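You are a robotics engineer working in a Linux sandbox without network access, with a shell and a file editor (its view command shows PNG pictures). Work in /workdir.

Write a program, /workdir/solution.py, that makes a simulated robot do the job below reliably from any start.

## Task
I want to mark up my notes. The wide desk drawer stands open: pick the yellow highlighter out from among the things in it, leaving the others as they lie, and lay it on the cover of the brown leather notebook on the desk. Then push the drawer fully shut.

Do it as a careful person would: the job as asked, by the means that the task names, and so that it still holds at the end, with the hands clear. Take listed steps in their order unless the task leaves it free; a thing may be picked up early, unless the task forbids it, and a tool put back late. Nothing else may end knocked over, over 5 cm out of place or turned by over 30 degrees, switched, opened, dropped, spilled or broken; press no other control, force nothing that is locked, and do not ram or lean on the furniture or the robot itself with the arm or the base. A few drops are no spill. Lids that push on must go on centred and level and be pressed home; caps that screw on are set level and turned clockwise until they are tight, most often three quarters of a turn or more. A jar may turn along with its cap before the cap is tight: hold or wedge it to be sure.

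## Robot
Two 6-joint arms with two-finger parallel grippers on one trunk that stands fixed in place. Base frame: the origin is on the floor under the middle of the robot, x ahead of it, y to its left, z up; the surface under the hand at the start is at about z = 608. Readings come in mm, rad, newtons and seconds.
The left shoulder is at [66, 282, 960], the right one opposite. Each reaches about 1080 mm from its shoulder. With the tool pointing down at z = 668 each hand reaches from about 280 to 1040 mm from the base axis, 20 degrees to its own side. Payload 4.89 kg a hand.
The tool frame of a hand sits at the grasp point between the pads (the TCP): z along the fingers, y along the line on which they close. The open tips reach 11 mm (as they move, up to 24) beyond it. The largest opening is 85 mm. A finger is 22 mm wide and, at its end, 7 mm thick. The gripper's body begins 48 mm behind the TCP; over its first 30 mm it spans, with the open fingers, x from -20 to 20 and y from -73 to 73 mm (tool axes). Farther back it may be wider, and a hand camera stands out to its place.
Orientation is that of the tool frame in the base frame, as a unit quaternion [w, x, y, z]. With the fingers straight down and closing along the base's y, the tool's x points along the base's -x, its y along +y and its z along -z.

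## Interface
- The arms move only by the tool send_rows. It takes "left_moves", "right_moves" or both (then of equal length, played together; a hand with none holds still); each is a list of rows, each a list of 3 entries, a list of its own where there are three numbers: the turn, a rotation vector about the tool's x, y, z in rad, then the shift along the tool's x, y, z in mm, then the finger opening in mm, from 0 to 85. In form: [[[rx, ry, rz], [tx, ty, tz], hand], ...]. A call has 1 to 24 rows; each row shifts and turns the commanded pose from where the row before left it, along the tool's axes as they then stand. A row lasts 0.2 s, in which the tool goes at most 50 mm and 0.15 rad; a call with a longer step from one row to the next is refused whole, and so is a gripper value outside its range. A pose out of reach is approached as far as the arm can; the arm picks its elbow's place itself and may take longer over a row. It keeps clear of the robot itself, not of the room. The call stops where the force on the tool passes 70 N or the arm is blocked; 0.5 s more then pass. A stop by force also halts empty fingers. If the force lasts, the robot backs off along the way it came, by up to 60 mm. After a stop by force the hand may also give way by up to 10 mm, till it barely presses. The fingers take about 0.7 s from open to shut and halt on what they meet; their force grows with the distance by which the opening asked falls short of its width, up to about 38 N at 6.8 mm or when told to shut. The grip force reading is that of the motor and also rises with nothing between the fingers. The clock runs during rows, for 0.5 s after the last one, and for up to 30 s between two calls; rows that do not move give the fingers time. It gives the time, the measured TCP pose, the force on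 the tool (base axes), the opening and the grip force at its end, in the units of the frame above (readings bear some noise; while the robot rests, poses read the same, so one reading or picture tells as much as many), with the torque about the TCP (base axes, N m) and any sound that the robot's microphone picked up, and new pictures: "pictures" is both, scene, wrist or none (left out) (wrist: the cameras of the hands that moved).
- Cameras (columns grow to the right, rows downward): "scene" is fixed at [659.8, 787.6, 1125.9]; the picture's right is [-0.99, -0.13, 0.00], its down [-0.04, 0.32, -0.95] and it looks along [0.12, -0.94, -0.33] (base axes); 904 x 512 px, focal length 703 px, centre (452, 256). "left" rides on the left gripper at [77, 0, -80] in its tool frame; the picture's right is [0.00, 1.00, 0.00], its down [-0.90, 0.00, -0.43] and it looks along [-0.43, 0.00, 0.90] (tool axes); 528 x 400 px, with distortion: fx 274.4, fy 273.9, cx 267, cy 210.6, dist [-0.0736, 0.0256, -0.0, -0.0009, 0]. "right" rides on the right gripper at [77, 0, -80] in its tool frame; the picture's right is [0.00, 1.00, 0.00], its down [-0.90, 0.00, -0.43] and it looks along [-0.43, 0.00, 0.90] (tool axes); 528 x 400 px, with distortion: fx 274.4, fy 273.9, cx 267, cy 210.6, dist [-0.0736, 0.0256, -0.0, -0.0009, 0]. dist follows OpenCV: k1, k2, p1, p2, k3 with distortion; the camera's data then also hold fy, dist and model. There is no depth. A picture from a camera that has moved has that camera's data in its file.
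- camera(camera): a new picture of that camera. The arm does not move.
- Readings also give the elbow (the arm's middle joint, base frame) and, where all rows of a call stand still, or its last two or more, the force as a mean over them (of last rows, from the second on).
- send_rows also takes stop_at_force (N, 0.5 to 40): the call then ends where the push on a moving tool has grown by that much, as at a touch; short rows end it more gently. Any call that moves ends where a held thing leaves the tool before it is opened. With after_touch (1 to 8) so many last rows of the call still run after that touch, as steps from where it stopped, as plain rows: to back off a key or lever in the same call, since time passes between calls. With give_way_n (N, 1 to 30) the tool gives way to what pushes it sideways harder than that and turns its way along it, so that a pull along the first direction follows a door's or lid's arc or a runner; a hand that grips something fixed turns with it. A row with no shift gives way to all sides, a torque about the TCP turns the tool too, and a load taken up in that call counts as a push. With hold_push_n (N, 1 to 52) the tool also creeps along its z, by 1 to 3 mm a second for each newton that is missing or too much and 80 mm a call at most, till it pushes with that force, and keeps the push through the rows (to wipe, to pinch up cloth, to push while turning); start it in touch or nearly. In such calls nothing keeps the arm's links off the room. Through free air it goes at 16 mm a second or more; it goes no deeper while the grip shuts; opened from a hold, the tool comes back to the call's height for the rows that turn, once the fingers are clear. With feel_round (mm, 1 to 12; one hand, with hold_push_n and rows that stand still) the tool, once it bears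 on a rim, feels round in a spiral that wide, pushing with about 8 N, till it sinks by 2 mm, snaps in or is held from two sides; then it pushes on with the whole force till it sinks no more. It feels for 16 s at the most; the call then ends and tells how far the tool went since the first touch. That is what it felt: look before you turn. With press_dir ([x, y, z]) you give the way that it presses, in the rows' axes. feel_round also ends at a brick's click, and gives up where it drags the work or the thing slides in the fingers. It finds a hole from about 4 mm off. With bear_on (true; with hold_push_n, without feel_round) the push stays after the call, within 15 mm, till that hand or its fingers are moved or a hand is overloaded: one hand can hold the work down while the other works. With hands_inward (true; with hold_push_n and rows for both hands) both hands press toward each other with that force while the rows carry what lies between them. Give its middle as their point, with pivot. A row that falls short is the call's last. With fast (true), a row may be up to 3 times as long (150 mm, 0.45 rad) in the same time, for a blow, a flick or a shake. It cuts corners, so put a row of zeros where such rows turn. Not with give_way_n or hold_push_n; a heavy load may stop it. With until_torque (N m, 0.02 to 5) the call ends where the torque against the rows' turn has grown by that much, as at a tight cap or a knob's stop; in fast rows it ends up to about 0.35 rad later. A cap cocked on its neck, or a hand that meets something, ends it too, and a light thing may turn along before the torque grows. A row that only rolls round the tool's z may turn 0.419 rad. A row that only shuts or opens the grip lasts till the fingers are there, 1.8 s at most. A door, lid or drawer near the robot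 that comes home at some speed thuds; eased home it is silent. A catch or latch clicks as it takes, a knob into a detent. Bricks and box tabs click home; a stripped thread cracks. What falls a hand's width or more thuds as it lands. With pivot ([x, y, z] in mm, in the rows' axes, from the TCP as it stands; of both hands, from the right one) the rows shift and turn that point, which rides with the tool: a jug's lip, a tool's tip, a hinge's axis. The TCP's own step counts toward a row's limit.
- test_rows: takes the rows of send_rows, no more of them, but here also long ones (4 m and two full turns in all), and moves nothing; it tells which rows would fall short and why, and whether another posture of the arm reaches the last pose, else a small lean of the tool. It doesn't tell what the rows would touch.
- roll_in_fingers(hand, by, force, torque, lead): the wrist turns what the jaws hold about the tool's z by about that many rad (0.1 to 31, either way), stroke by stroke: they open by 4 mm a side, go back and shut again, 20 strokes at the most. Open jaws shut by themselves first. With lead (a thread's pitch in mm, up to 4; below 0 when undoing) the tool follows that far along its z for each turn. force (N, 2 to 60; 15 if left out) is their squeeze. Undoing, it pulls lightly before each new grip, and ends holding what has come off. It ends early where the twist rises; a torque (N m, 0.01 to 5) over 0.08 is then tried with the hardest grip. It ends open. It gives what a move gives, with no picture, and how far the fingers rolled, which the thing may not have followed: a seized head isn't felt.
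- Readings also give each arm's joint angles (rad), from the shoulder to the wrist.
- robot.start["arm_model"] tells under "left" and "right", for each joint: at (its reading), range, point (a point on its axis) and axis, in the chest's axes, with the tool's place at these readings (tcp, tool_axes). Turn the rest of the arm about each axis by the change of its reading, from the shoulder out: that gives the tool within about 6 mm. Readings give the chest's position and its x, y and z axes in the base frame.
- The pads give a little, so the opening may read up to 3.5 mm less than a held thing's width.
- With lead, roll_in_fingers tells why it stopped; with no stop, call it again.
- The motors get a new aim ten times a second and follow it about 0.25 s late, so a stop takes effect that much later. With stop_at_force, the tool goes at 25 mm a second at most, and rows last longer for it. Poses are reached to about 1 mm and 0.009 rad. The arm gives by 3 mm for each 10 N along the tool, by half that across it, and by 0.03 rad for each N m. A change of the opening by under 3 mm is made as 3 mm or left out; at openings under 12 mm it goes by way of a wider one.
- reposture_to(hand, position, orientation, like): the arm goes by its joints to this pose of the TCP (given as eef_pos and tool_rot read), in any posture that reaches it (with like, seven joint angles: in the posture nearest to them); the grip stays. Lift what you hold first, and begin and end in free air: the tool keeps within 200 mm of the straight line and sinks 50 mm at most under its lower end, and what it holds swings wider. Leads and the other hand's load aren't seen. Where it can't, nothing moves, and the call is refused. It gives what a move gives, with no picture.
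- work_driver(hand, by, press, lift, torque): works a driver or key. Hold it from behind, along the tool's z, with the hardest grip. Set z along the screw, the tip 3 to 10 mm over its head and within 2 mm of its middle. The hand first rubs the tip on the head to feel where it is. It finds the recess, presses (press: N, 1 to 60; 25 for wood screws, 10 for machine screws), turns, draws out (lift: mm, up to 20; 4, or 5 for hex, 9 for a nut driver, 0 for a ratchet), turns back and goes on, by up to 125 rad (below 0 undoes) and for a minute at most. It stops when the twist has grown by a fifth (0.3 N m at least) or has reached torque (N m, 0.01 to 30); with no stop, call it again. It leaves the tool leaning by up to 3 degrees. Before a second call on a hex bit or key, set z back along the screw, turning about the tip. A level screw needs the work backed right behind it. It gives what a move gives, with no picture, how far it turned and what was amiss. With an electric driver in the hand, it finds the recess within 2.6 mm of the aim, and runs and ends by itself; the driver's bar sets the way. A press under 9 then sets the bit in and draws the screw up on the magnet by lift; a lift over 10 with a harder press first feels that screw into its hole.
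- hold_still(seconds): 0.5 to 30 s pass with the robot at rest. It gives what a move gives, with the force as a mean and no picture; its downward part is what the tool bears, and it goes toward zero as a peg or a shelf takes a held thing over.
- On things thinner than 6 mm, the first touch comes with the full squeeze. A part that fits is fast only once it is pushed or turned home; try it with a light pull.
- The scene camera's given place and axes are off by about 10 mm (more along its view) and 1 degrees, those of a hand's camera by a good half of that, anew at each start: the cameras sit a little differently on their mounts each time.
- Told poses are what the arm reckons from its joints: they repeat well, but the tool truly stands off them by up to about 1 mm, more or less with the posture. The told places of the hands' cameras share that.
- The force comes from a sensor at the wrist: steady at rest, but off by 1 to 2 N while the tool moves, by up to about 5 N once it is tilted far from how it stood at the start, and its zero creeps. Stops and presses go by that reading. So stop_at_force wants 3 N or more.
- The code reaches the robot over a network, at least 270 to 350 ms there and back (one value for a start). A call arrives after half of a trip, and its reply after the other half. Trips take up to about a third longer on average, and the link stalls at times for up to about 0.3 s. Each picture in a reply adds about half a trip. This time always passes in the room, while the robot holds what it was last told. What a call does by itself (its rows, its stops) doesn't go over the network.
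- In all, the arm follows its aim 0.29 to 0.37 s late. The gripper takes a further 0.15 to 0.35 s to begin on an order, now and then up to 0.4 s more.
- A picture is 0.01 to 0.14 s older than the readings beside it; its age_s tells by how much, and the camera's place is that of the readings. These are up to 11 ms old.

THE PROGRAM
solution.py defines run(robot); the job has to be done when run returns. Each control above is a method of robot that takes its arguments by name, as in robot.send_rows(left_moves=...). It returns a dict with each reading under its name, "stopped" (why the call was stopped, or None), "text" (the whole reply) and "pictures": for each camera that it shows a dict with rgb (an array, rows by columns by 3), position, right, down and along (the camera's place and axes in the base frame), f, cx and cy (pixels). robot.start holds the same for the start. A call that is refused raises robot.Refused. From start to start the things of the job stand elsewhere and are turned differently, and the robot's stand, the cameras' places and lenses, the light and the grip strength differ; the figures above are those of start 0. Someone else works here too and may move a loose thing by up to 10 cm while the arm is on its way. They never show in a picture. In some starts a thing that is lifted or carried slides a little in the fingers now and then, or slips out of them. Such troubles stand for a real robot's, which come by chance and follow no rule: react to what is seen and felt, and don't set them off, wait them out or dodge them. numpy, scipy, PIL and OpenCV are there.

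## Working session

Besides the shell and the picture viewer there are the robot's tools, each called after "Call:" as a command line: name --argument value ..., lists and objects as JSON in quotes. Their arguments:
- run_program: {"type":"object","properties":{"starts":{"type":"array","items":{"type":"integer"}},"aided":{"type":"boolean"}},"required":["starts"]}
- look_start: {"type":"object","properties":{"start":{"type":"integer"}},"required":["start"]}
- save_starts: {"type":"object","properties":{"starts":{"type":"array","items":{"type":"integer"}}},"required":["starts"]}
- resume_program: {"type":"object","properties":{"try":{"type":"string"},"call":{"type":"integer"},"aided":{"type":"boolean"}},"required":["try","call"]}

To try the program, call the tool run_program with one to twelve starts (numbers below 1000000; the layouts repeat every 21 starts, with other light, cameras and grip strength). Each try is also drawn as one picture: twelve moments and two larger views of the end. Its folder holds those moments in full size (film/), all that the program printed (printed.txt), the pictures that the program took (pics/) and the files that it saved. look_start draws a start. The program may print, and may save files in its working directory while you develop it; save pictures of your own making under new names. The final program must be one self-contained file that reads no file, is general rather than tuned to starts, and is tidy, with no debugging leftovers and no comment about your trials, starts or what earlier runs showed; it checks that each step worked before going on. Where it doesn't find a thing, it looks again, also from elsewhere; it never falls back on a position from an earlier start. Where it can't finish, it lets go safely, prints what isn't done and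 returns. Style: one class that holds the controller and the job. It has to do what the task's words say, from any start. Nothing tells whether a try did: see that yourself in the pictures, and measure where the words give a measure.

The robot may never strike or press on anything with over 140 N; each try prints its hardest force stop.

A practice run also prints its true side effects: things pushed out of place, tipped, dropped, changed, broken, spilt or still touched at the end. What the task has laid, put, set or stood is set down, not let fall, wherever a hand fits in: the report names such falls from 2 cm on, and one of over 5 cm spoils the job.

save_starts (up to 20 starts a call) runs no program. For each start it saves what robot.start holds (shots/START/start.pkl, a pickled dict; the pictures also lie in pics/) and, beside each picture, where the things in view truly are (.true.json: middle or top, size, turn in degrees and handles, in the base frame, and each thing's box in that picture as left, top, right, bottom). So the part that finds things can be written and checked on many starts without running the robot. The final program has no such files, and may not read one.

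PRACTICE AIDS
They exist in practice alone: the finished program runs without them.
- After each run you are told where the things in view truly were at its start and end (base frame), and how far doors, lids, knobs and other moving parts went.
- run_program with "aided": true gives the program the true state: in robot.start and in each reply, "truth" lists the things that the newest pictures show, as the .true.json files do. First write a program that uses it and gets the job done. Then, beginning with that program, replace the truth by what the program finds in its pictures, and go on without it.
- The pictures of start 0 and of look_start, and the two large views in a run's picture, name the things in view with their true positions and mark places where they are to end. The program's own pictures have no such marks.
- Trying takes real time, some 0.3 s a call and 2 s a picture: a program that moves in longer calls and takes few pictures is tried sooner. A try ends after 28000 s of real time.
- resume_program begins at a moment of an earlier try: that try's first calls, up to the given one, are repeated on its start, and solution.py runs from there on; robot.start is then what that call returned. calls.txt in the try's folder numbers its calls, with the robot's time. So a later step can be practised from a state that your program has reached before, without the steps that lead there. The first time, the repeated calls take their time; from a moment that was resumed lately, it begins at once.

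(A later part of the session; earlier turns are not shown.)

```bash
cd /workdir && sed -n 400,760p solution.py
```

```text
        tones = self.sample(view, self.at(us[:, None], vs, COVER_TOP))
        red, yellow = (tones.data[..., i] - tones.data[..., i + 1] for i in (0, 1))
        known = ~tones.mask[..., 0] & (us[:, None] > us[0] + 120)
        known &= ~ndimage.binary_dilation(self.is_yellow(tones.data))
        if not known.any():
            return None
        warmth = red - 0.7 * yellow
        warmth = (warmth - np.percentile(warmth[known], 25) - 0.1) / 0.1
        brown = warmth.clip(0, 1).astype(np.float32) * (known & (red < 0.75) & (yellow > -0.1))
        bare = known - brown
        on_desk = (us[:, None] > us[0] + 130) & (abs(vs - self.middle) < 420)
        grid = np.stack(np.meshgrid(*[np.arange(-40, 41) * cell] * 2, indexing="ij"), -1)
        best = None
        for yaw in np.radians(np.arange(0, 180, 3)):
            outside = (abs(grid @ turn(yaw * UP)[:2, :2]) - COVER_HALF).max(-1)
            cover, ring = (k.astype(np.float32) / k.sum() for k in (outside < 0, (outside > 6) & (outside < 24)))
            brown_in, bare_in, brown_out, bare_out = (
                cv2.filter2D(image, -1, kernel, borderType=cv2.BORDER_CONSTANT)
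                for kernel in (cover, ring) for image in (brown, bare))
            fits = (brown_in > 0.25) & (bare_in < 0.25 * brown_in) & (bare_out > 0.12) & (brown_out < 0.3 * bare_out)
            score = np.where(fits & on_desk, brown_in - bare_in - brown_out, 0)
            i, j = np.unravel_index(score.argmax(), score.shape)
            if score[i, j] > (best.score if best else 0):
                best = SimpleNamespace(centre=self.at(us[i], vs[j], COVER_TOP), score=score[i, j],
                                       axes=turn((self.heading + yaw) * UP))
        return best

    def off_cover(self, points):
        """How far points lie outside the notebook's cover; negative inside it."""
        return (abs((points - self.book.centre) @ self.book.axes)[..., :2] - COVER_HALF).max(-1)

    # ---------------------------------------------------------------- the highlighter

    @staticmethod
    def is_yellow(tones, least=0.42):
        red, yellow = tones[..., 0] - tones[..., 1], tones[..., 1] - tones[..., 2]
        return (yellow > least + 0.4 * red.clip(0)) & (red > -0.2) & (red < 0.36)

    @staticmethod
    def patches(mask):
        """The patches of a mask that have some size, each as a mask without specks and gaps."""
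        mask = cv2.morphologyEx(mask.astype(np.uint8), cv2.MORPH_OPEN, np.ones((3, 3)))
        count, labels, stats, _ = cv2.connectedComponentsWithStats(
            cv2.morphologyEx(mask, cv2.MORPH_CLOSE, np.ones((7, 7))))
        return [labels == i for i in range(1, count) if 60 < stats[i, cv2.CC_STAT_AREA] < 40000]

    def yellow_patches(self, view, shadow_share=SHADOW_SHARES[0]):
        """The rays through each yellow thing, with its gloss, but without the shadow that it tints yellow.

        What has less than the given share of the strongest colour across the patch counts as shadow.
        """
        strength = np.exp(view.tones[..., 1]) - np.exp(view.tones[..., 2])
        pure, tinted = self.is_yellow(view.tones), self.is_yellow(view.tones, 0.2)
        least, mask = np.where(pure, shadow_share, 0.6), np.zeros_like(pure)
        strongest_near = ndimage.maximum_filter(strength * pure, 81)
        for patch in self.patches(pure):
            if np.percentile(strength[patch], 90) < 0.35 * np.median(strongest_near[patch]):
                continue
            pixels = np.nonzero(cv2.dilate(patch.astype(np.uint8), np.ones((9, 9))) & tinted)
            along = np.linalg.eigh(np.cov(pixels, aweights=strength[pixels] ** 2))[1][:, 1] @ pixels
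            slices = ((along - along.min()) / 4).astype(int)
            peaks = ndimage.maximum(strength[pixels], slices, np.arange(slices.max() + 1))
            mask[pixels] |= strength[pixels] > least[pixels] * ndimage.maximum_filter1d(peaks, 3)[slices]
        return [self.rays(view, np.argwhere(patch)[:, ::-1]) for patch in self.patches(mask)]

    @staticmethod
    def beside(view, rays, pen):
        """Where rays pass the highlighter's axis: how far along it and how far to its side."""
        normal = unit(np.cross(rays, pen.axis))
        towards = np.cross(rays, normal)
        offset = view.position - pen.centre
        return (towards @ offset) / (towards @ pen.axis), normal @ offset

    def extent(self, view, rays, pen):
        """Where the yellow part begins and ends along the axis, allowing for a slanting view of its ends."""
        along, slant = self.beside(view, rays, pen)[0], abs(rays @ pen.axis)
        overlap = 0.8 * PEN_RADIUS * slant / np.sqrt(1.001 - slant ** 2)
        return np.percentile(along + overlap, 0.3), np.percentile(along - overlap, 99.7)

    def shows(self, view, pen):
        """Whether the picture is yellow along the middle part of the highlighter's axis."""
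        pixels = self.project(view, pen.centre + np.linspace(-45, 45, 31)[None, :, None] * pen.axis)
        return self.is_yellow(cv2.remap(view.tones, pixels.astype(np.float32), None, cv2.INTER_LINEAR)).mean() > 0.4

    def find_pen(self, view):
        """A yellow bar of the highlighter's size, in the drawer, on things in it or on the desk."""
        best, least = None, 2.2
        patches = [rays for share in SHADOW_SHARES for rays in self.yellow_patches(view, share)]
        for rays, height in itertools.product(patches, (DRAWER_FLOOR, THINGS_TOP, DESK_TOP, COVER_TOP)):
            points = self.on_level(view, rays, height + PEN_RADIUS)
            pen = SimpleNamespace(centre=points.mean(0), axis=np.linalg.eigh(np.cov(points.T))[1][:, 2])
            u, v, _ = self.in_desk(pen.centre)
            nearest = self.front if height < DESK_TOP else self.rough_edge() - 60
            behind_desk = self.in_desk(self.on_level(view, rays, DESK_TOP))[:, 0].mean() > (self.edge or np.inf) + 20
            if (not nearest < u < self.rough_edge() + 480 or abs(v - self.middle) > 480
                    or height < DESK_TOP and behind_desk):
                continue
            along, across = self.beside(view, rays, pen)
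            widths = [np.ptp(across[part]) for part in np.array_split(np.argsort(along), 4)]
            misfit = (abs(np.ptp(along) - YELLOW_LENGTH) / 20 + abs(np.mean(widths) - 16) / 5
                      + np.ptp(widths) / 10 + 0.4 * (height == THINGS_TOP))
            if misfit < least:
                best, least = pen, misfit
        return best

    def trace(self, view, pen):
        """Rays through the highlighter's middle line, and all the rays through its yellow part."""
        def close(rays):
            along, across = self.beside(view, rays, pen)
            return np.mean((abs(along) < 90) & (abs(across) < 30)) > 0.7

        for share in SHADOW_SHARES:
            parts = list(filter(close, self.yellow_patches(view, share)))
            if not parts:
                return None
            rays = np.vstack(parts)
            along, across = self.beside(view, rays, pen)
            slices = [abs(along - place) < 4 for place in np.arange(along.min() + 14, along.max() - 12, 8)]
            widths = np.array([np.ptp(across[s]) if s.any() else 0 for s in slices])
            if (widths > 21).sum() < 2:
                break
        middle = [unit(rays[s].mean(0)) for s, width in zip(slices, widths) if 12 < width < 23]
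        return (np.array(middle), rays) if len(middle) >= 4 else None

    def fit_pen(self, views, pen):
        """Refine the highlighter's axis; None if it is not there. One view leaves its height as it is."""
        for _ in range(2):
            traces = [(view, *found) for view in views if (found := self.trace(view, pen))]
            if 2 * len(traces) <= len(views):
                return None
            side, start = unit(np.cross(UP, pen.axis)), pen
            spread = np.array([30, 0.3, 30, 0.3] if len(views) > 1 else [30, 0.3, 0.1, 0.001])

            def moved(x):
                return SimpleNamespace(centre=start.centre + x[0] * side + x[2] * UP,
                                       axis=unit(start.axis + x[1] * side + x[3] * UP))

            def misses(x):
                return np.concatenate([self.beside(view, middle, moved(x))[1] for view, middle, _ in traces])

            best = least_squares(lambda x: np.r_[2 * misses(x), x / spread], np.zeros(4),
                                 loss="soft_l1", x_scale=spread).x
            pen = moved(best)
        if np.percentile(abs(misses(best)), 85) > 2:
            return None
        ends = np.array([self.extent(view, rays, pen) for view, _, rays in traces])
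        low, high = np.percentile(ends[:, 0], 35), np.percentile(ends[:, 1], 65)
        pen.length, pen.seen = high - low, (low, high)
        if pen.length > YELLOW_LENGTH - 14:
            pen.centre = pen.centre + (low + high) / 2 * pen.axis
        return pen if pen.length < YELLOW_LENGTH + 22 else None

    def still_there(self, pen):
        """The highlighter as the hand's camera sees it now, if it has kept its place."""
        view = self.picture()
        seen = self.fit_pen([view], pen)
        if seen is None or seen.length < 55:
            return pen if self.shows(view, pen) else None
        slid = max(-seen.seen[0], seen.seen[1]) - YELLOW_LENGTH / 2
        seen.centre = seen.centre + ((pen.centre - seen.centre) @ seen.axis) * seen.axis
        kept = slid < 16 and np.linalg.norm(seen.centre - pen.centre) < 5 and seen.axis @ pen.axis > 0.995
        return seen if kept else None

    def search(self, finder, last, what):
        """Look for a thing: where it last was, then through the fixed camera, then from many places."""
        def views():
            if last is not None:
                yield self.look_at(last.centre)
            yield self.picture("scene")
            places = ((self.front + 120, (-120, 0, 400), 0.0), (self.rough_edge() + 200, (-140, 0, 450), 0.0),
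                      (self.rough_edge(), (-290, 0, 250), 0.45))
            for (u, eye, tilt), v in itertools.product(places, (0, 220, -220)):
                yield self.look(self.at(u, self.middle + v, THINGS_TOP), eye, tilt=tilt)

        found = next(filter(None, map(finder, views())), None)
        need(found, f"the {what} is not to be seen")
        return found

    # ---------------------------------------------------------------- what stands round it

    def outlines(self, views, centre):
        """Points on the edges of the things round a place, by sweeping a level through the views.

        Low, faint edges without a change of hue are shadows and are left out.
        """
        heights = centre[2] + np.arange(-30, 96, 2.0)
        size, plain = views[0].rgb.shape[1::-1], []
        for view in views:
            image = cv2.undistort(view.rgb, view.matrix, view.dist).astype(np.float32)
            image = cv2.GaussianBlur(np.sqrt(image / image.mean()), (0, 0), 0.8)
            free = cv2.undistort(view.free, view.matrix, view.dist)
            plain.append((view, image, (image - cv2.GaussianBlur(image, (0, 0), 2.5)) * free[..., None], free))

        def level(view, height):
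            return view.matrix @ view.axes.T @ np.c_[[1, 0, 0], [0, 1, 0], height * UP - view.position]

        clouds = []
        for view, image, detail, free in plain[-5:]:
            slopes = [(400 * cv2.Sobel(image, cv2.CV_32F, *order)).astype(np.int16) for order in ((1, 0), (0, 1))]
            rows, columns = np.nonzero(cv2.Canny(*slopes, 30, 60, L2gradient=True) * free)
            rays = np.c_[columns, rows, np.ones(len(rows))] @ np.linalg.inv(view.matrix).T @ view.axes.T
            near = np.linalg.norm((self.on_level(view, rays, centre[2] + 35) - centre)[:, :2], axis=1) < 190
            rows, columns, rays = rows[near], columns[near], rays[near]

            def window(product):
                return cv2.blur(product, (5, 5))[rows, columns].sum(1)

            own, likeness = window(detail * detail) + 1e-4, []
            for height in heights:
                warps = (cv2.warpPerspective(other_detail, level(view, height) @ np.linalg.inv(level(other, height)),
                                             size) for other, _, other_detail, _ in plain if other is not view)
                each = [2 * window(warp * detail) / (own + window(warp * warp)) for warp in warps]
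                likeness.append(np.sort(each, 0)[-4:].mean(0))
            likeness = np.array(likeness)
            height, best = heights[likeness.argmax(0)], likeness.max(0)
            rival = np.where(abs(heights[:, None] - height) > 12, likeness, -1).max(0)
            sure = (best > 0.7) & (best - rival > 0.12) & (height > heights[0]) & (height < heights[-1])
            red, green = np.log(image[..., 0] + 0.1), np.log(image[..., 1] + 0.1)
            hue, shade = (cv2.morphologyEx(tone, cv2.MORPH_GRADIENT, np.ones((5, 5)))[rows, columns]
                          for tone in (cv2.blur(red - green, (3, 3)), green))
            sure &= (hue > 0.07) | (shade > 0.5) | (height > centre[2] + 3)
            clouds.append(self.on_level(view, rays[sure], height[sure]))
        confirmed = [cloud[cKDTree(np.vstack(clouds[:i] + clouds[i + 1:])).query(cloud, k=4)[0][:, -1] < 3]
                     for i, cloud in enumerate(clouds)]
        return np.vstack(confirmed)

    def free_space(self, points, pen):
        """A function that gives the distance from places to the furniture and to the other things."""
        cell, half = 2.0, 100
        corner = self.in_desk(pen.centre) - [half * cell, half * cell, 12]
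        us, vs = (corner[i] + cell * np.arange(2 * half) for i in (0, 1))
        tops = np.full((2 * half, 2 * half), -np.inf)
        along = (points - pen.centre) @ pen.axis
        aside = np.linalg.norm(np.cross(points - pen.centre, pen.axis), axis=1)
        above = points[:, 2] - pen.centre[2] - along.clip(-PEN_HALF, PEN_HALF) * pen.axis[2]
        own = (abs(along) < PEN_HALF + 5) & (aside < np.where(above < 0, 16, 13))
        things = self.in_desk(points[~own & (above > -5)])
        index = np.round((things - corner)[:, :2] / cell).astype(int)
        inside = ((index >= 0) & (index < 2 * half)).all(1)
        np.maximum.at(tops, tuple(index[inside].T), things[inside, 2])
        tops[(us > self.front - FRONT_THICKNESS - 1) & (us < self.front + 1)] = FRONT_TOP
        tops[(us > self.front) & (us < self.front + 12)] = FRONT_TOP - 25
        if pen.centre[2] < DESK_UNDERSIDE:
            tops[us > self.edge - 1] = DESK_TOP
        cover = self.off_cover(self.at(us[:, None], vs, 0))
        if pen.centre[2] < COVER_TOP:
            tops[cover < 2] = COVER_TOP
        solid = corner[2] + cell * np.arange(100) <= tops[..., None] + cell / 2
        solid[0, 0, 0] = True
        distance = ndimage.distance_transform_edt(~solid, sampling=cell) - cell / 2

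        def room(places):
            index = np.moveaxis((self.in_desk(places) - corner) / cell, -1, 0)
            return ndimage.map_coordinates(distance, index, order=1, cval=50.0)

        return room

    def survey(self):
        """Look closely at the notebook and all round the highlighter; give the free space there."""
        book_view = self.look_at(self.book.centre)
        u, _, z = self.in_desk(self.pen.centre)
        back = -150 if z > DESK_UNDERSIDE else max(-150, self.front - u)
        views = [self.look(self.pen.centre, (back + du, dv, dz), yaw, tilt) for du, dv, dz, yaw, tilt in SURVEY]
        if self.hand not in self.mount:
            self.calibrate([book_view] + views)
            self.heading = self.find_heading([book_view] + views) if self.edge is None else self.heading
        if z < DESK_UNDERSIDE:
            self.front = self.find_front(views, self.front - 35, self.front + 35)
        if self.edge is None:
            self.edge = self.find_edge([book_view] + views, self.front + 100, self.front + 330)
        self.book = self.find_book(book_view) or self.search(self.find_book, None, "notebook")
        guesses = filter(None, itertools.chain(map(self.find_pen, views[::-1]), [self.pen]))
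        pen = next(filter(None, (self.fit_pen(views, guess) for guess in guesses)), None)
        need(pen and pen.length > 70, "the highlighter is not where it was")
        level = min((DRAWER_FLOOR, DESK_TOP, COVER_TOP), key=lambda z: abs(z + PEN_RADIUS - pen.centre[2]))
        self.lies_flat = -8 < pen.centre[2] - PEN_RADIUS - level < 4.5 and abs(pen.axis[2]) < 0.12
        if self.lies_flat:
            pen.centre[2], pen.axis = level + PEN_RADIUS, unit(pen.axis * [1, 1, 0])
        self.pen = pen
        return self.free_space(self.outlines(views, pen.centre), pen)

    # ---------------------------------------------------------------- planning

    def plan_lay(self, held, pitches, start):
        """The best pose that lays a highlighter, whose middle is at `held` in the tool, on the cover."""
        yaws = np.radians(np.arange(0, 360, 10))
        spots = np.array(list(itertools.product(range(-72, 73, 8), range(-48, 49, 8), [PEN_RADIUS])))
        centres = (self.book.centre + spots @ self.book.axes.T)[:, None]
        level = turn(yaws[:, None] * UP) @ TOOL_DOWN
        overhang = np.maximum(*(self.off_cover(centres + end * level[..., 0]) for end in (-PEN_HALF, PEN_HALF)))
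        off_centre = 0.5 * np.linalg.norm(spots[:, :2], axis=1)[:, None] + 2 * (overhang + 6).clip(0)
        best, first_twist = None, self.posture(*start)[2]
        for pitch, extra in pitches:
            axes = level @ turn([0, pitch, 0])
            position = centres - axes @ held
            span, _, twist = self.posture(position + 35 * UP, axes)
            cost = off_centre + 0.3 * (span - 765).clip(0) + extra + 3 * abs(twist - first_twist)
            cost[~self.reaches(position + 35 * UP, axes) | (overhang > 15)] = np.inf
            i, j = np.unravel_index(cost.argmin(), cost.shape)
            if cost[i, j] < (best.cost if best else np.inf):
                best = SimpleNamespace(position=position[i, j], axes=axes[j], cost=cost[i, j],
                                       centre=centres[i, 0], axis=level[j, :, 0])
        return best

    def way_out(self, pen):
        """Steps from the grasp: up over the other things, then out from under the desk's edge."""
        if pen.centre[2] > DESK_UNDERSIDE:
            return np.array([20 * UP, 30 * UP])
        line = pen.centre + np.linspace(-PEN_HALF, PEN_HALF, 14)[:, None] * pen.axis
        for back in range(0, 200, 4):
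            points = line - self.at(back, 0, 0)
            if min(self.edge - self.in_desk(points)[:, 0].max(), self.off_cover(points).min()) > PEN_RADIUS + 6:
                break
        lift = max(DESK_UNDERSIDE - 24 - line[:, 2].max(), 0)
        return np.array([lift * UP, self.at(-back, 0, lift)])

    @staticmethod
    def grasp_pose(pen, grasp):
        x = grasp.way * pen.axis
        y = unit(np.cross(x, UP))
        axes = np.c_[x, y, np.cross(x, y)] @ grasp.lean
        return pen.centre - axes @ grasp.held, axes

    def plan_grasp(self, room):
        """The grasp with the best room round the hand from which the notebook can be reached too."""
        pen, grasps = self.pen, []
        shape, wanted = self.hand_shape(NARROW)
        out = self.way_out(pen)
        path = np.array([0 * UP, out.mean(0), out[1]])
        for pitch, roll, offset, way in itertools.product(np.radians(range(-35, 36, 5)), (0, -0.1, 0.1, -0.2, 0.2),
                                                          range(-36, 37, 6), (1, -1)):
            lean = turn([roll, 0, 0]) @ turn([0, pitch, 0])
            lowest = max(lean[2] @ [x, y, FINGER_TIP] for x in (-10, 10) for y in (-20, 20))
            depth = (lowest - (PEN_RADIUS - 1.5)) / lean[2, 2]
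            grasp = SimpleNamespace(way=way, lean=lean, pitch=pitch, out=out, held=depth * UP + offset * lean[0])
            position, axes = self.grasp_pose(pen, grasp)
            if depth < FINGER_TIP - 0.5 and self.reaches(position + np.array([0 * UP, 190 * UP]), axes).all():
                gaps = room(position + path[:, None] + shape @ axes.T) - wanted
                grasp.room = gaps.min()
                grasp.cost = (6 * max(4 - grasp.room, 0) + 20 * max(-grasp.room, 0) - gaps.clip(max=0).sum()
                              + 10 * abs(pitch) + 40 * abs(roll) + 2 * depth + (offset / 8) ** 2
                              + 2 * abs(self.posture(position, axes)[2])
                              + 40 * sum(np.linalg.norm(position - place) < 11 for place in self.blocked))
                grasps.append(grasp)
        grasps = sorted(grasps, key=lambda grasp: grasp.cost)[:300]
        for grasp in grasps:
            lay = self.plan_lay(grasp.held, [(grasp.pitch, 0)], self.grasp_pose(pen, grasp))
            grasp.cost += lay.cost if lay else 150
        for grasp in sorted(grasps, key=lambda grasp: grasp.cost)[:40]:
            position, axes = self.grasp_pose(pen, grasp)
            if self.can_follow((self.over(position), axes), (position, axes)):
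                return grasp
        return None

    def plan_draw(self, room):
        """A pose with the closed fingertips on the highlighter, and a step along it that frees one of its ends."""
        pen, plans = self.pen, []
        shape, wanted = self.hand_shape(0)
        flanks = np.array([[-24], [-16], [16], [24]]) * unit(np.cross(UP, pen.axis))
        for way, pitch, offset, far in itertools.product((1, -1), (0, -0.25, 0.25), (0, -25, 25), range(-60, 61, 15)):
            lean = turn([0, pitch, 0])
```

```bash
cd /workdir && sed -n 760,1050p solution.py
```

```text
            lean = turn([0, pitch, 0])
            held = offset * lean[0] + (PEN_RADIUS + FINGER_TIP + 11 * abs(pitch)) * lean[2]
            position, axes = self.grasp_pose(pen, SimpleNamespace(way=way, lean=lean, held=held))
            step, ahead = far * pen.axis, np.sign(far) * pen.axis
            path = position + np.array([0 * UP, step, 190 * UP])
            if far and self.reaches(path, axes).all():
                hand_room = (room(path[:2, None] + shape @ axes.T) - wanted).min()
                end_room = room(pen.centre + PEN_HALF * ahead + np.linspace(step / 3, step, 5)).min()
                side_room = room(pen.centre + step + flanks[:, None] + np.array([[20], [33], [46]]) * ahead).min()
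                score = 3 * min(hand_room, 3) + 2 * min(end_room, 6) + min(side_room, 8) - abs(pitch) - abs(offset) / 50
                plans.append((score, position, axes, step))
        need(plans, "the highlighter is out of reach")
        return max(plans, key=lambda plan: plan[0])[1:]

    @staticmethod
    def over(position):
        """The place over a position from which the hand can travel freely."""
        return np.r_[position[:2], max(TRAVEL_HEIGHT + 10, position[2] + 5)]

    def stroke(self):
        """How far the drawer has to go till it is shut."""
        return self.edge + DESK_OVERHANG + FRONT_THICKNESS - self.front

    def plan_push(self):
        """The hand's pose with its closed fingertips on the front above the handle; None if out of reach."""
        stroke, back = self.at(self.stroke(), 0, 0), self.at(-30, 0, 0)
        for tilt, aside in itertools.product((0.96, 1.13), sorted(range(-300, 301, 60), key=abs)):
            axes = turn(-tilt * self.at(0, 1, 0)) @ turn(self.heading * UP) @ TOOL_DOWN
            touch = self.at(self.front - FRONT_THICKNESS, self.middle + aside, PUSH_HEIGHT) - axes @ [-10, 0, 24]
            path = touch + np.array([back + 140 * UP, back, stroke - back / 2, stroke + 4 * back + 140 * UP])
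            home = path[2] + self.hand_shape(0)[0] @ axes.T
            near_book = np.vstack([home[abs(home[:, 2] - COVER_TOP) < 30], home + path[3] - path[2]])
            roomy = (self.reaches(path, axes).all() and self.posture(path, axes)[0].min() > SPAN_MIN + 40
                     and self.off_cover(near_book).min() > 0)
            if roomy and self.can_follow(*((place, axes) for place in path)):
                return touch, axes
        return None

    # ---------------------------------------------------------------- the steps of the job

    def take_stock(self):
        """Find the drawer, the notebook and the highlighter roughly; after a setback, from a new place."""
        if self.setbacks:
            place = np.array(OVERVIEWS[(self.setbacks - 1) % len(OVERVIEWS)], float)
            self.use(HANDS[int(place[1] < 0)])
            self.go(place, TOOL_DOWN)
            close, scene = [self.picture()], self.picture("scene")
        else:
            place = np.mean([self.state[hand + "_eef_pos"] for hand in HANDS], 0)
            *close, scene = (self.make_view(name, self.robot.start["pictures"][name]) for name in (*HANDS, "scene"))
        self.heading = self.find_heading(close)
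        u, self.middle, _ = self.in_desk(place)
        self.front = self.find_front(close, u - 300, u + 350)
        self.middle = next(filter(None, map(self.find_handle, close)), (None, self.middle))[1]
        books = filter(None, map(self.find_book, [*close, scene]))
        self.book = max(books, key=lambda book: book.score, default=None)
        self.pen = next(filter(None, map(self.find_pen, [*close, scene])), None)
        self.choose_hand()
        self.book = self.book or self.search(self.find_book, None, "notebook")

    def choose_hand(self):
        places = [self.pen.centre if self.pen else self.at(self.front + 110, self.middle, 0)]
        places += [self.book.centre] if self.book else []
        self.use(min(HANDS, key=lambda hand: max(np.linalg.norm((p - self.shoulder[hand])[:2]) for p in places)))

    def descend(self, grasp):
        """Lower the open fingers round the highlighter, looking at it on the way and feeling for the floor."""
        for height, speed in ((70, 25), (35, 20), (6, 12)):
            pen = self.still_there(self.pen)
            need(pen, "the highlighter has moved")
            position, axes = self.grasp_pose(pen, grasp)
            if not self.move(position + height * UP, axes, speed=speed, guard=5):
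                break
        else:
            if not self.move(position - (6 if self.lies_flat else 0) * UP, axes, speed=5, guard=4):
                self.shift(1.5 * UP)
        if self.pose()[0][2] > position[2] + 4:
            self.blocked.append(position)
            raise RuntimeError("the hand met something on its way down")

    def pick(self):
        """Take the highlighter, after making room for the hand if need be, and lift it over the desk's level."""
        self.choose_hand()
        grasp = self.plan_grasp(room := self.survey())
        if (grasp is None or grasp.room < 0) and not self.pulled and self.pen.centre[2] < DESK_UNDERSIDE:
            self.pulled = True
            self.pen.centre = self.pen.centre + self.at(self.slide_drawer(-72), 0, 0)
            grasp = self.plan_grasp(room := self.survey())
        if self.blocked and (grasp is None or grasp.room < 1 or len(self.blocked) > 1):
            self.draw_free(room)
            grasp = self.plan_grasp(self.survey())
        need(grasp and grasp.room > -6, "there is no room to take the highlighter")
        position, axes = self.grasp_pose(self.pen, grasp)
        self.go(self.over(position + 70 * UP), axes, opening=NARROW)
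        self.descend(grasp)
        need(self.shows(self.picture(), self.pen), "the highlighter is not between the fingers")
        grasp.position, grasp.axes = self.pose()
        self.grasp = grasp
        self.grip(0)
        need(self.holding(), "the fingers did not close on the highlighter")
        for place in (*(grasp.position + grasp.out), self.over(grasp.position + grasp.out[1])):
            self.move(place, grasp.axes, speed=70)
            need(self.holding() and not self.state["stopped"], "the highlighter slipped out on the way up")

    def check_hold(self):
        """Make sure that the highlighter is in the fingers, and note how it has slid in them."""
        position, axes = self.pose()
        view = self.picture()
        along = axes @ turn([0, self.grasp.pitch, 0])[0]
        pen = SimpleNamespace(centre=position + axes @ self.grasp.held, axis=along)
        need(self.holding() and self.yellow_patches(view), "the highlighter is no longer in the fingers")
        seen = self.fit_pen([view], pen)
        if seen:
            self.grasp.held = self.grasp.held + ((seen.centre - pen.centre) @ along) * (along @ axes)
        return view

    def hover(self):
        """Carry the highlighter to just over the notebook, following it if it has been moved."""
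        self.check_hold()
        for _ in range(5):
            pitches = [(self.grasp.pitch + more, 150 * abs(more)) for more in np.arange(-4, 5) * 0.1]
            lay = self.plan_lay(self.grasp.held, [p for p in pitches if abs(p[0]) < PITCH_MAX], self.pose())
            need(lay, "the notebook is out of this hand's reach")
            self.go(lay.position + 38 * UP, lay.axes, speed=100)
            planned, held, view = self.book, self.grasp.held, self.check_hold()
            self.book = self.find_book(view) or self.search(self.find_book, None, "notebook")
            kept = max(np.linalg.norm(self.book.centre - planned.centre), np.linalg.norm(self.grasp.held - held)) < 14
            if kept and np.linalg.norm(self.pose()[0] - lay.position) < 50:
                return lay
        raise RuntimeError("the notebook does not keep its place")

    def lay(self):
        """Lower the highlighter till it lies on the cover, pressing it level if one end is first, and let go."""
        lay = self.hover()
        self.move(lay.position + 6 * UP, lay.axes, speed=25, guard=12)
        need(self.holding(), "the highlighter slipped out over the notebook")
        for guard in (5, 15):
            self.move(lay.position - 15 * UP, lay.axes, speed=6, guard=guard)
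            need(self.holding(), "the highlighter slipped out over the notebook")
            height = self.pose()[0][2] - lay.position[2]
            if height < 4:
                break
        need(height > -8, "the cover was not felt")
        need(height < 15, "something is in the way on the notebook")
        self.grip(NARROW + 6)
        self.pen, self.grasp = SimpleNamespace(centre=lay.centre, axis=lay.axis), None
        need(self.shift(35 * UP, speed=40), "the hand could not leave the highlighter")

    def lies_on_cover(self):
        view = self.look_at(self.book.centre)
        self.book = self.find_book(view) or self.search(self.find_book, None, "notebook")
        self.pen = self.find_pen(view) or self.search(self.find_pen, self.pen, "highlighter")
        ends = self.pen.centre + np.array([[-1], [1]]) * YELLOW_LENGTH / 2 * self.pen.axis
        return (self.pen.centre[2] > DESK_TOP and self.off_cover(self.pen.centre) < -20
                and self.off_cover(ends).max() < 20)

    def slide_drawer(self, distance):
        """Hook the upright fingers over the drawer's front and slide it in, or out; give how far it went."""
        sign = np.sign(distance)
        way, axes = self.at(sign, 0, 0), turn(self.heading * UP) @ TOOL_DOWN
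        face = self.front - FRONT_THICKNESS if sign > 0 else self.front
        hook = self.at(face, self.middle, FRONT_TOP + FINGER_TIP - 16) - 24 * way
        self.go(self.over(hook), axes, opening=0)
        need(self.move(hook, axes, speed=25, guard=5), "the hand met something at the drawer's front")
        if self.move(hook + 26 * way, axes, speed=12):
            self.move(hook + (13 + abs(distance)) * way, axes, speed=20, guard=15)
        went = sign * max((self.pose()[0] - hook) @ way - 13, 0)
        self.front += went
        self.shift(-18 * way, speed=40)
        self.rise()
        return went

    def draw_free(self, room):
        """Put the fingertips on a hemmed-in highlighter and draw it lengthwise out of the gap."""
        position, axes, step = self.plan_draw(room)
        self.blocked = []
        self.go(self.over(position + 70 * UP), axes, opening=0)
        need(self.move(position + 6 * UP, axes, speed=25, guard=5), "the hand met something over the highlighter")
        need(not self.move(position - 6 * UP, axes, speed=5, guard=4), "the highlighter was not felt")
        self.shift(-1.5 * UP)
        self.shift(step, speed=15, guard=15)
        self.rise()

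    def press_home(self, touch, axes):
        """Push the front from the place of touch till it stands firm; give the depth, and whether it does."""
        inward, stroke = self.at(1, 0, 0), self.stroke()
        idle = self.state[self.hand + "_contact_force"]

        def depth():
            return (self.pose()[0] - touch) @ inward

        def force():
            return inward @ np.subtract(idle, self.state[self.hand + "_contact_force"])

        sliding = stroke > 40 and self.move(touch + 15 * inward, axes, speed=15)
        firm = np.clip(force() + 10, 45, 55) if sliding else 50
        self.move(touch + (stroke - 6) * inward, axes, speed=25 if sliding else 10, guard=15)
        for _ in range(40):
            if force() > firm or depth() > stroke + 15 or not self.shift(1.5 * inward):
                break
        return depth(), force() > firm or bool(self.state["stopped"])

    def shut_drawer(self):
        """Push the drawer home, slowly, and see that it stays where the desk's edge says it should."""
        inward = self.at(1, 0, 0)
        view = self.look(self.at(self.front, self.middle, FRONT_TOP), (-90, 0, 280))
        self.front, self.middle = self.find_handle(view) or (self.front, self.middle)
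        push = self.plan_push()
        if push is None and self.stroke() > 160:
            self.slide_drawer(self.stroke() - 130)
            push = self.plan_push()
        if push is None:
            self.use(self.other_hand())
            push = self.plan_push()
        need(push, "the drawer's front is out of reach")
        touch, axes = push
        self.go(touch - 30 * inward + 140 * UP, axes, opening=0)
        need(self.move(touch - 30 * inward, axes, speed=25, guard=8), "the hand met something before the drawer")
        depth, firm = self.press_home(touch, axes)
        self.front += max(depth, 0)
        self.shift(-20 * inward, speed=30)
        self.go(touch + (depth - 120) * inward, axes, speed=80)
        self.shift(140 * UP, speed=100)
        need(firm and abs(self.stroke()) < 10, "the drawer did not come home")
        seen = self.find_handle(self.look(self.at(self.edge, self.middle, FRONT_TOP), (-110, 0, 260)))
        self.front = seen[0] if seen else self.front
        need(self.stroke() < 10, "the drawer stands open again")

    def let_go(self):
        """Set a held highlighter back, or note where a lost one fell, and bring the hand into free air."""
        if self.grasp and not self.holding():
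            u, v, _ = self.in_desk(self.pose()[0])
            self.pen.centre = self.at(u, v, DESK_TOP if u > self.edge else DRAWER_FLOOR)
        elif self.grasp:
            self.rise()
            inner, outer = self.grasp.position + self.grasp.out
            self.move(self.over(outer), self.grasp.axes, speed=100)
            if all(self.move(place, speed=25, guard=8) for place in (outer, inner)):
                self.move(self.grasp.position, speed=12, guard=6)
        if self.opening[self.hand] == 0 and self.state[self.hand + "_opening"] > 3:
            self.grip(max(NARROW, self.state[self.hand + "_opening"] + 8))
        self.grasp = None
        self.rise()

    def fetch(self):
        if self.edge is None:
            self.take_stock()
        if self.setbacks or self.pen is None:
            self.pen = self.search(self.find_pen, self.pen, "highlighter")
        self.pick()
        self.lay()
        need(self.lies_on_cover(), "the highlighter did not stay on the cover")

    def confirm(self):
        if not self.lies_on_cover():
            self.fetch()

    def attempt(self, step):
        """Do a step, and begin it anew after a setback. True once it has worked."""
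        troubles = (RuntimeError, ValueError, IndexError, cv2.error, self.robot.Refused)
        for setbacks in range(MOST_ATTEMPTS):
            self.setbacks = setbacks
            try:
                step()
                return True
            except troubles as setback:
                print(f"Setback: {setback}.")
            try:
                self.let_go()
            except troubles as setback:
                print(f"Setback while letting go: {setback}.")
        return False

    def run(self):
        if not self.attempt(self.fetch):
            print("Not done: the highlighter is not on the notebook, and the drawer is still open.")
        elif not self.attempt(self.shut_drawer):
            print("Not done: the highlighter is on the notebook, but the drawer is not shut.")
        elif not self.attempt(self.confirm):
            print("Not done: the drawer is shut, but the highlighter is no longer on the notebook.")
        else:
            print("Done: the highlighter lies on the notebook and the drawer is shut.")


def run(robot):
    HighlighterJob(robot).run()
```

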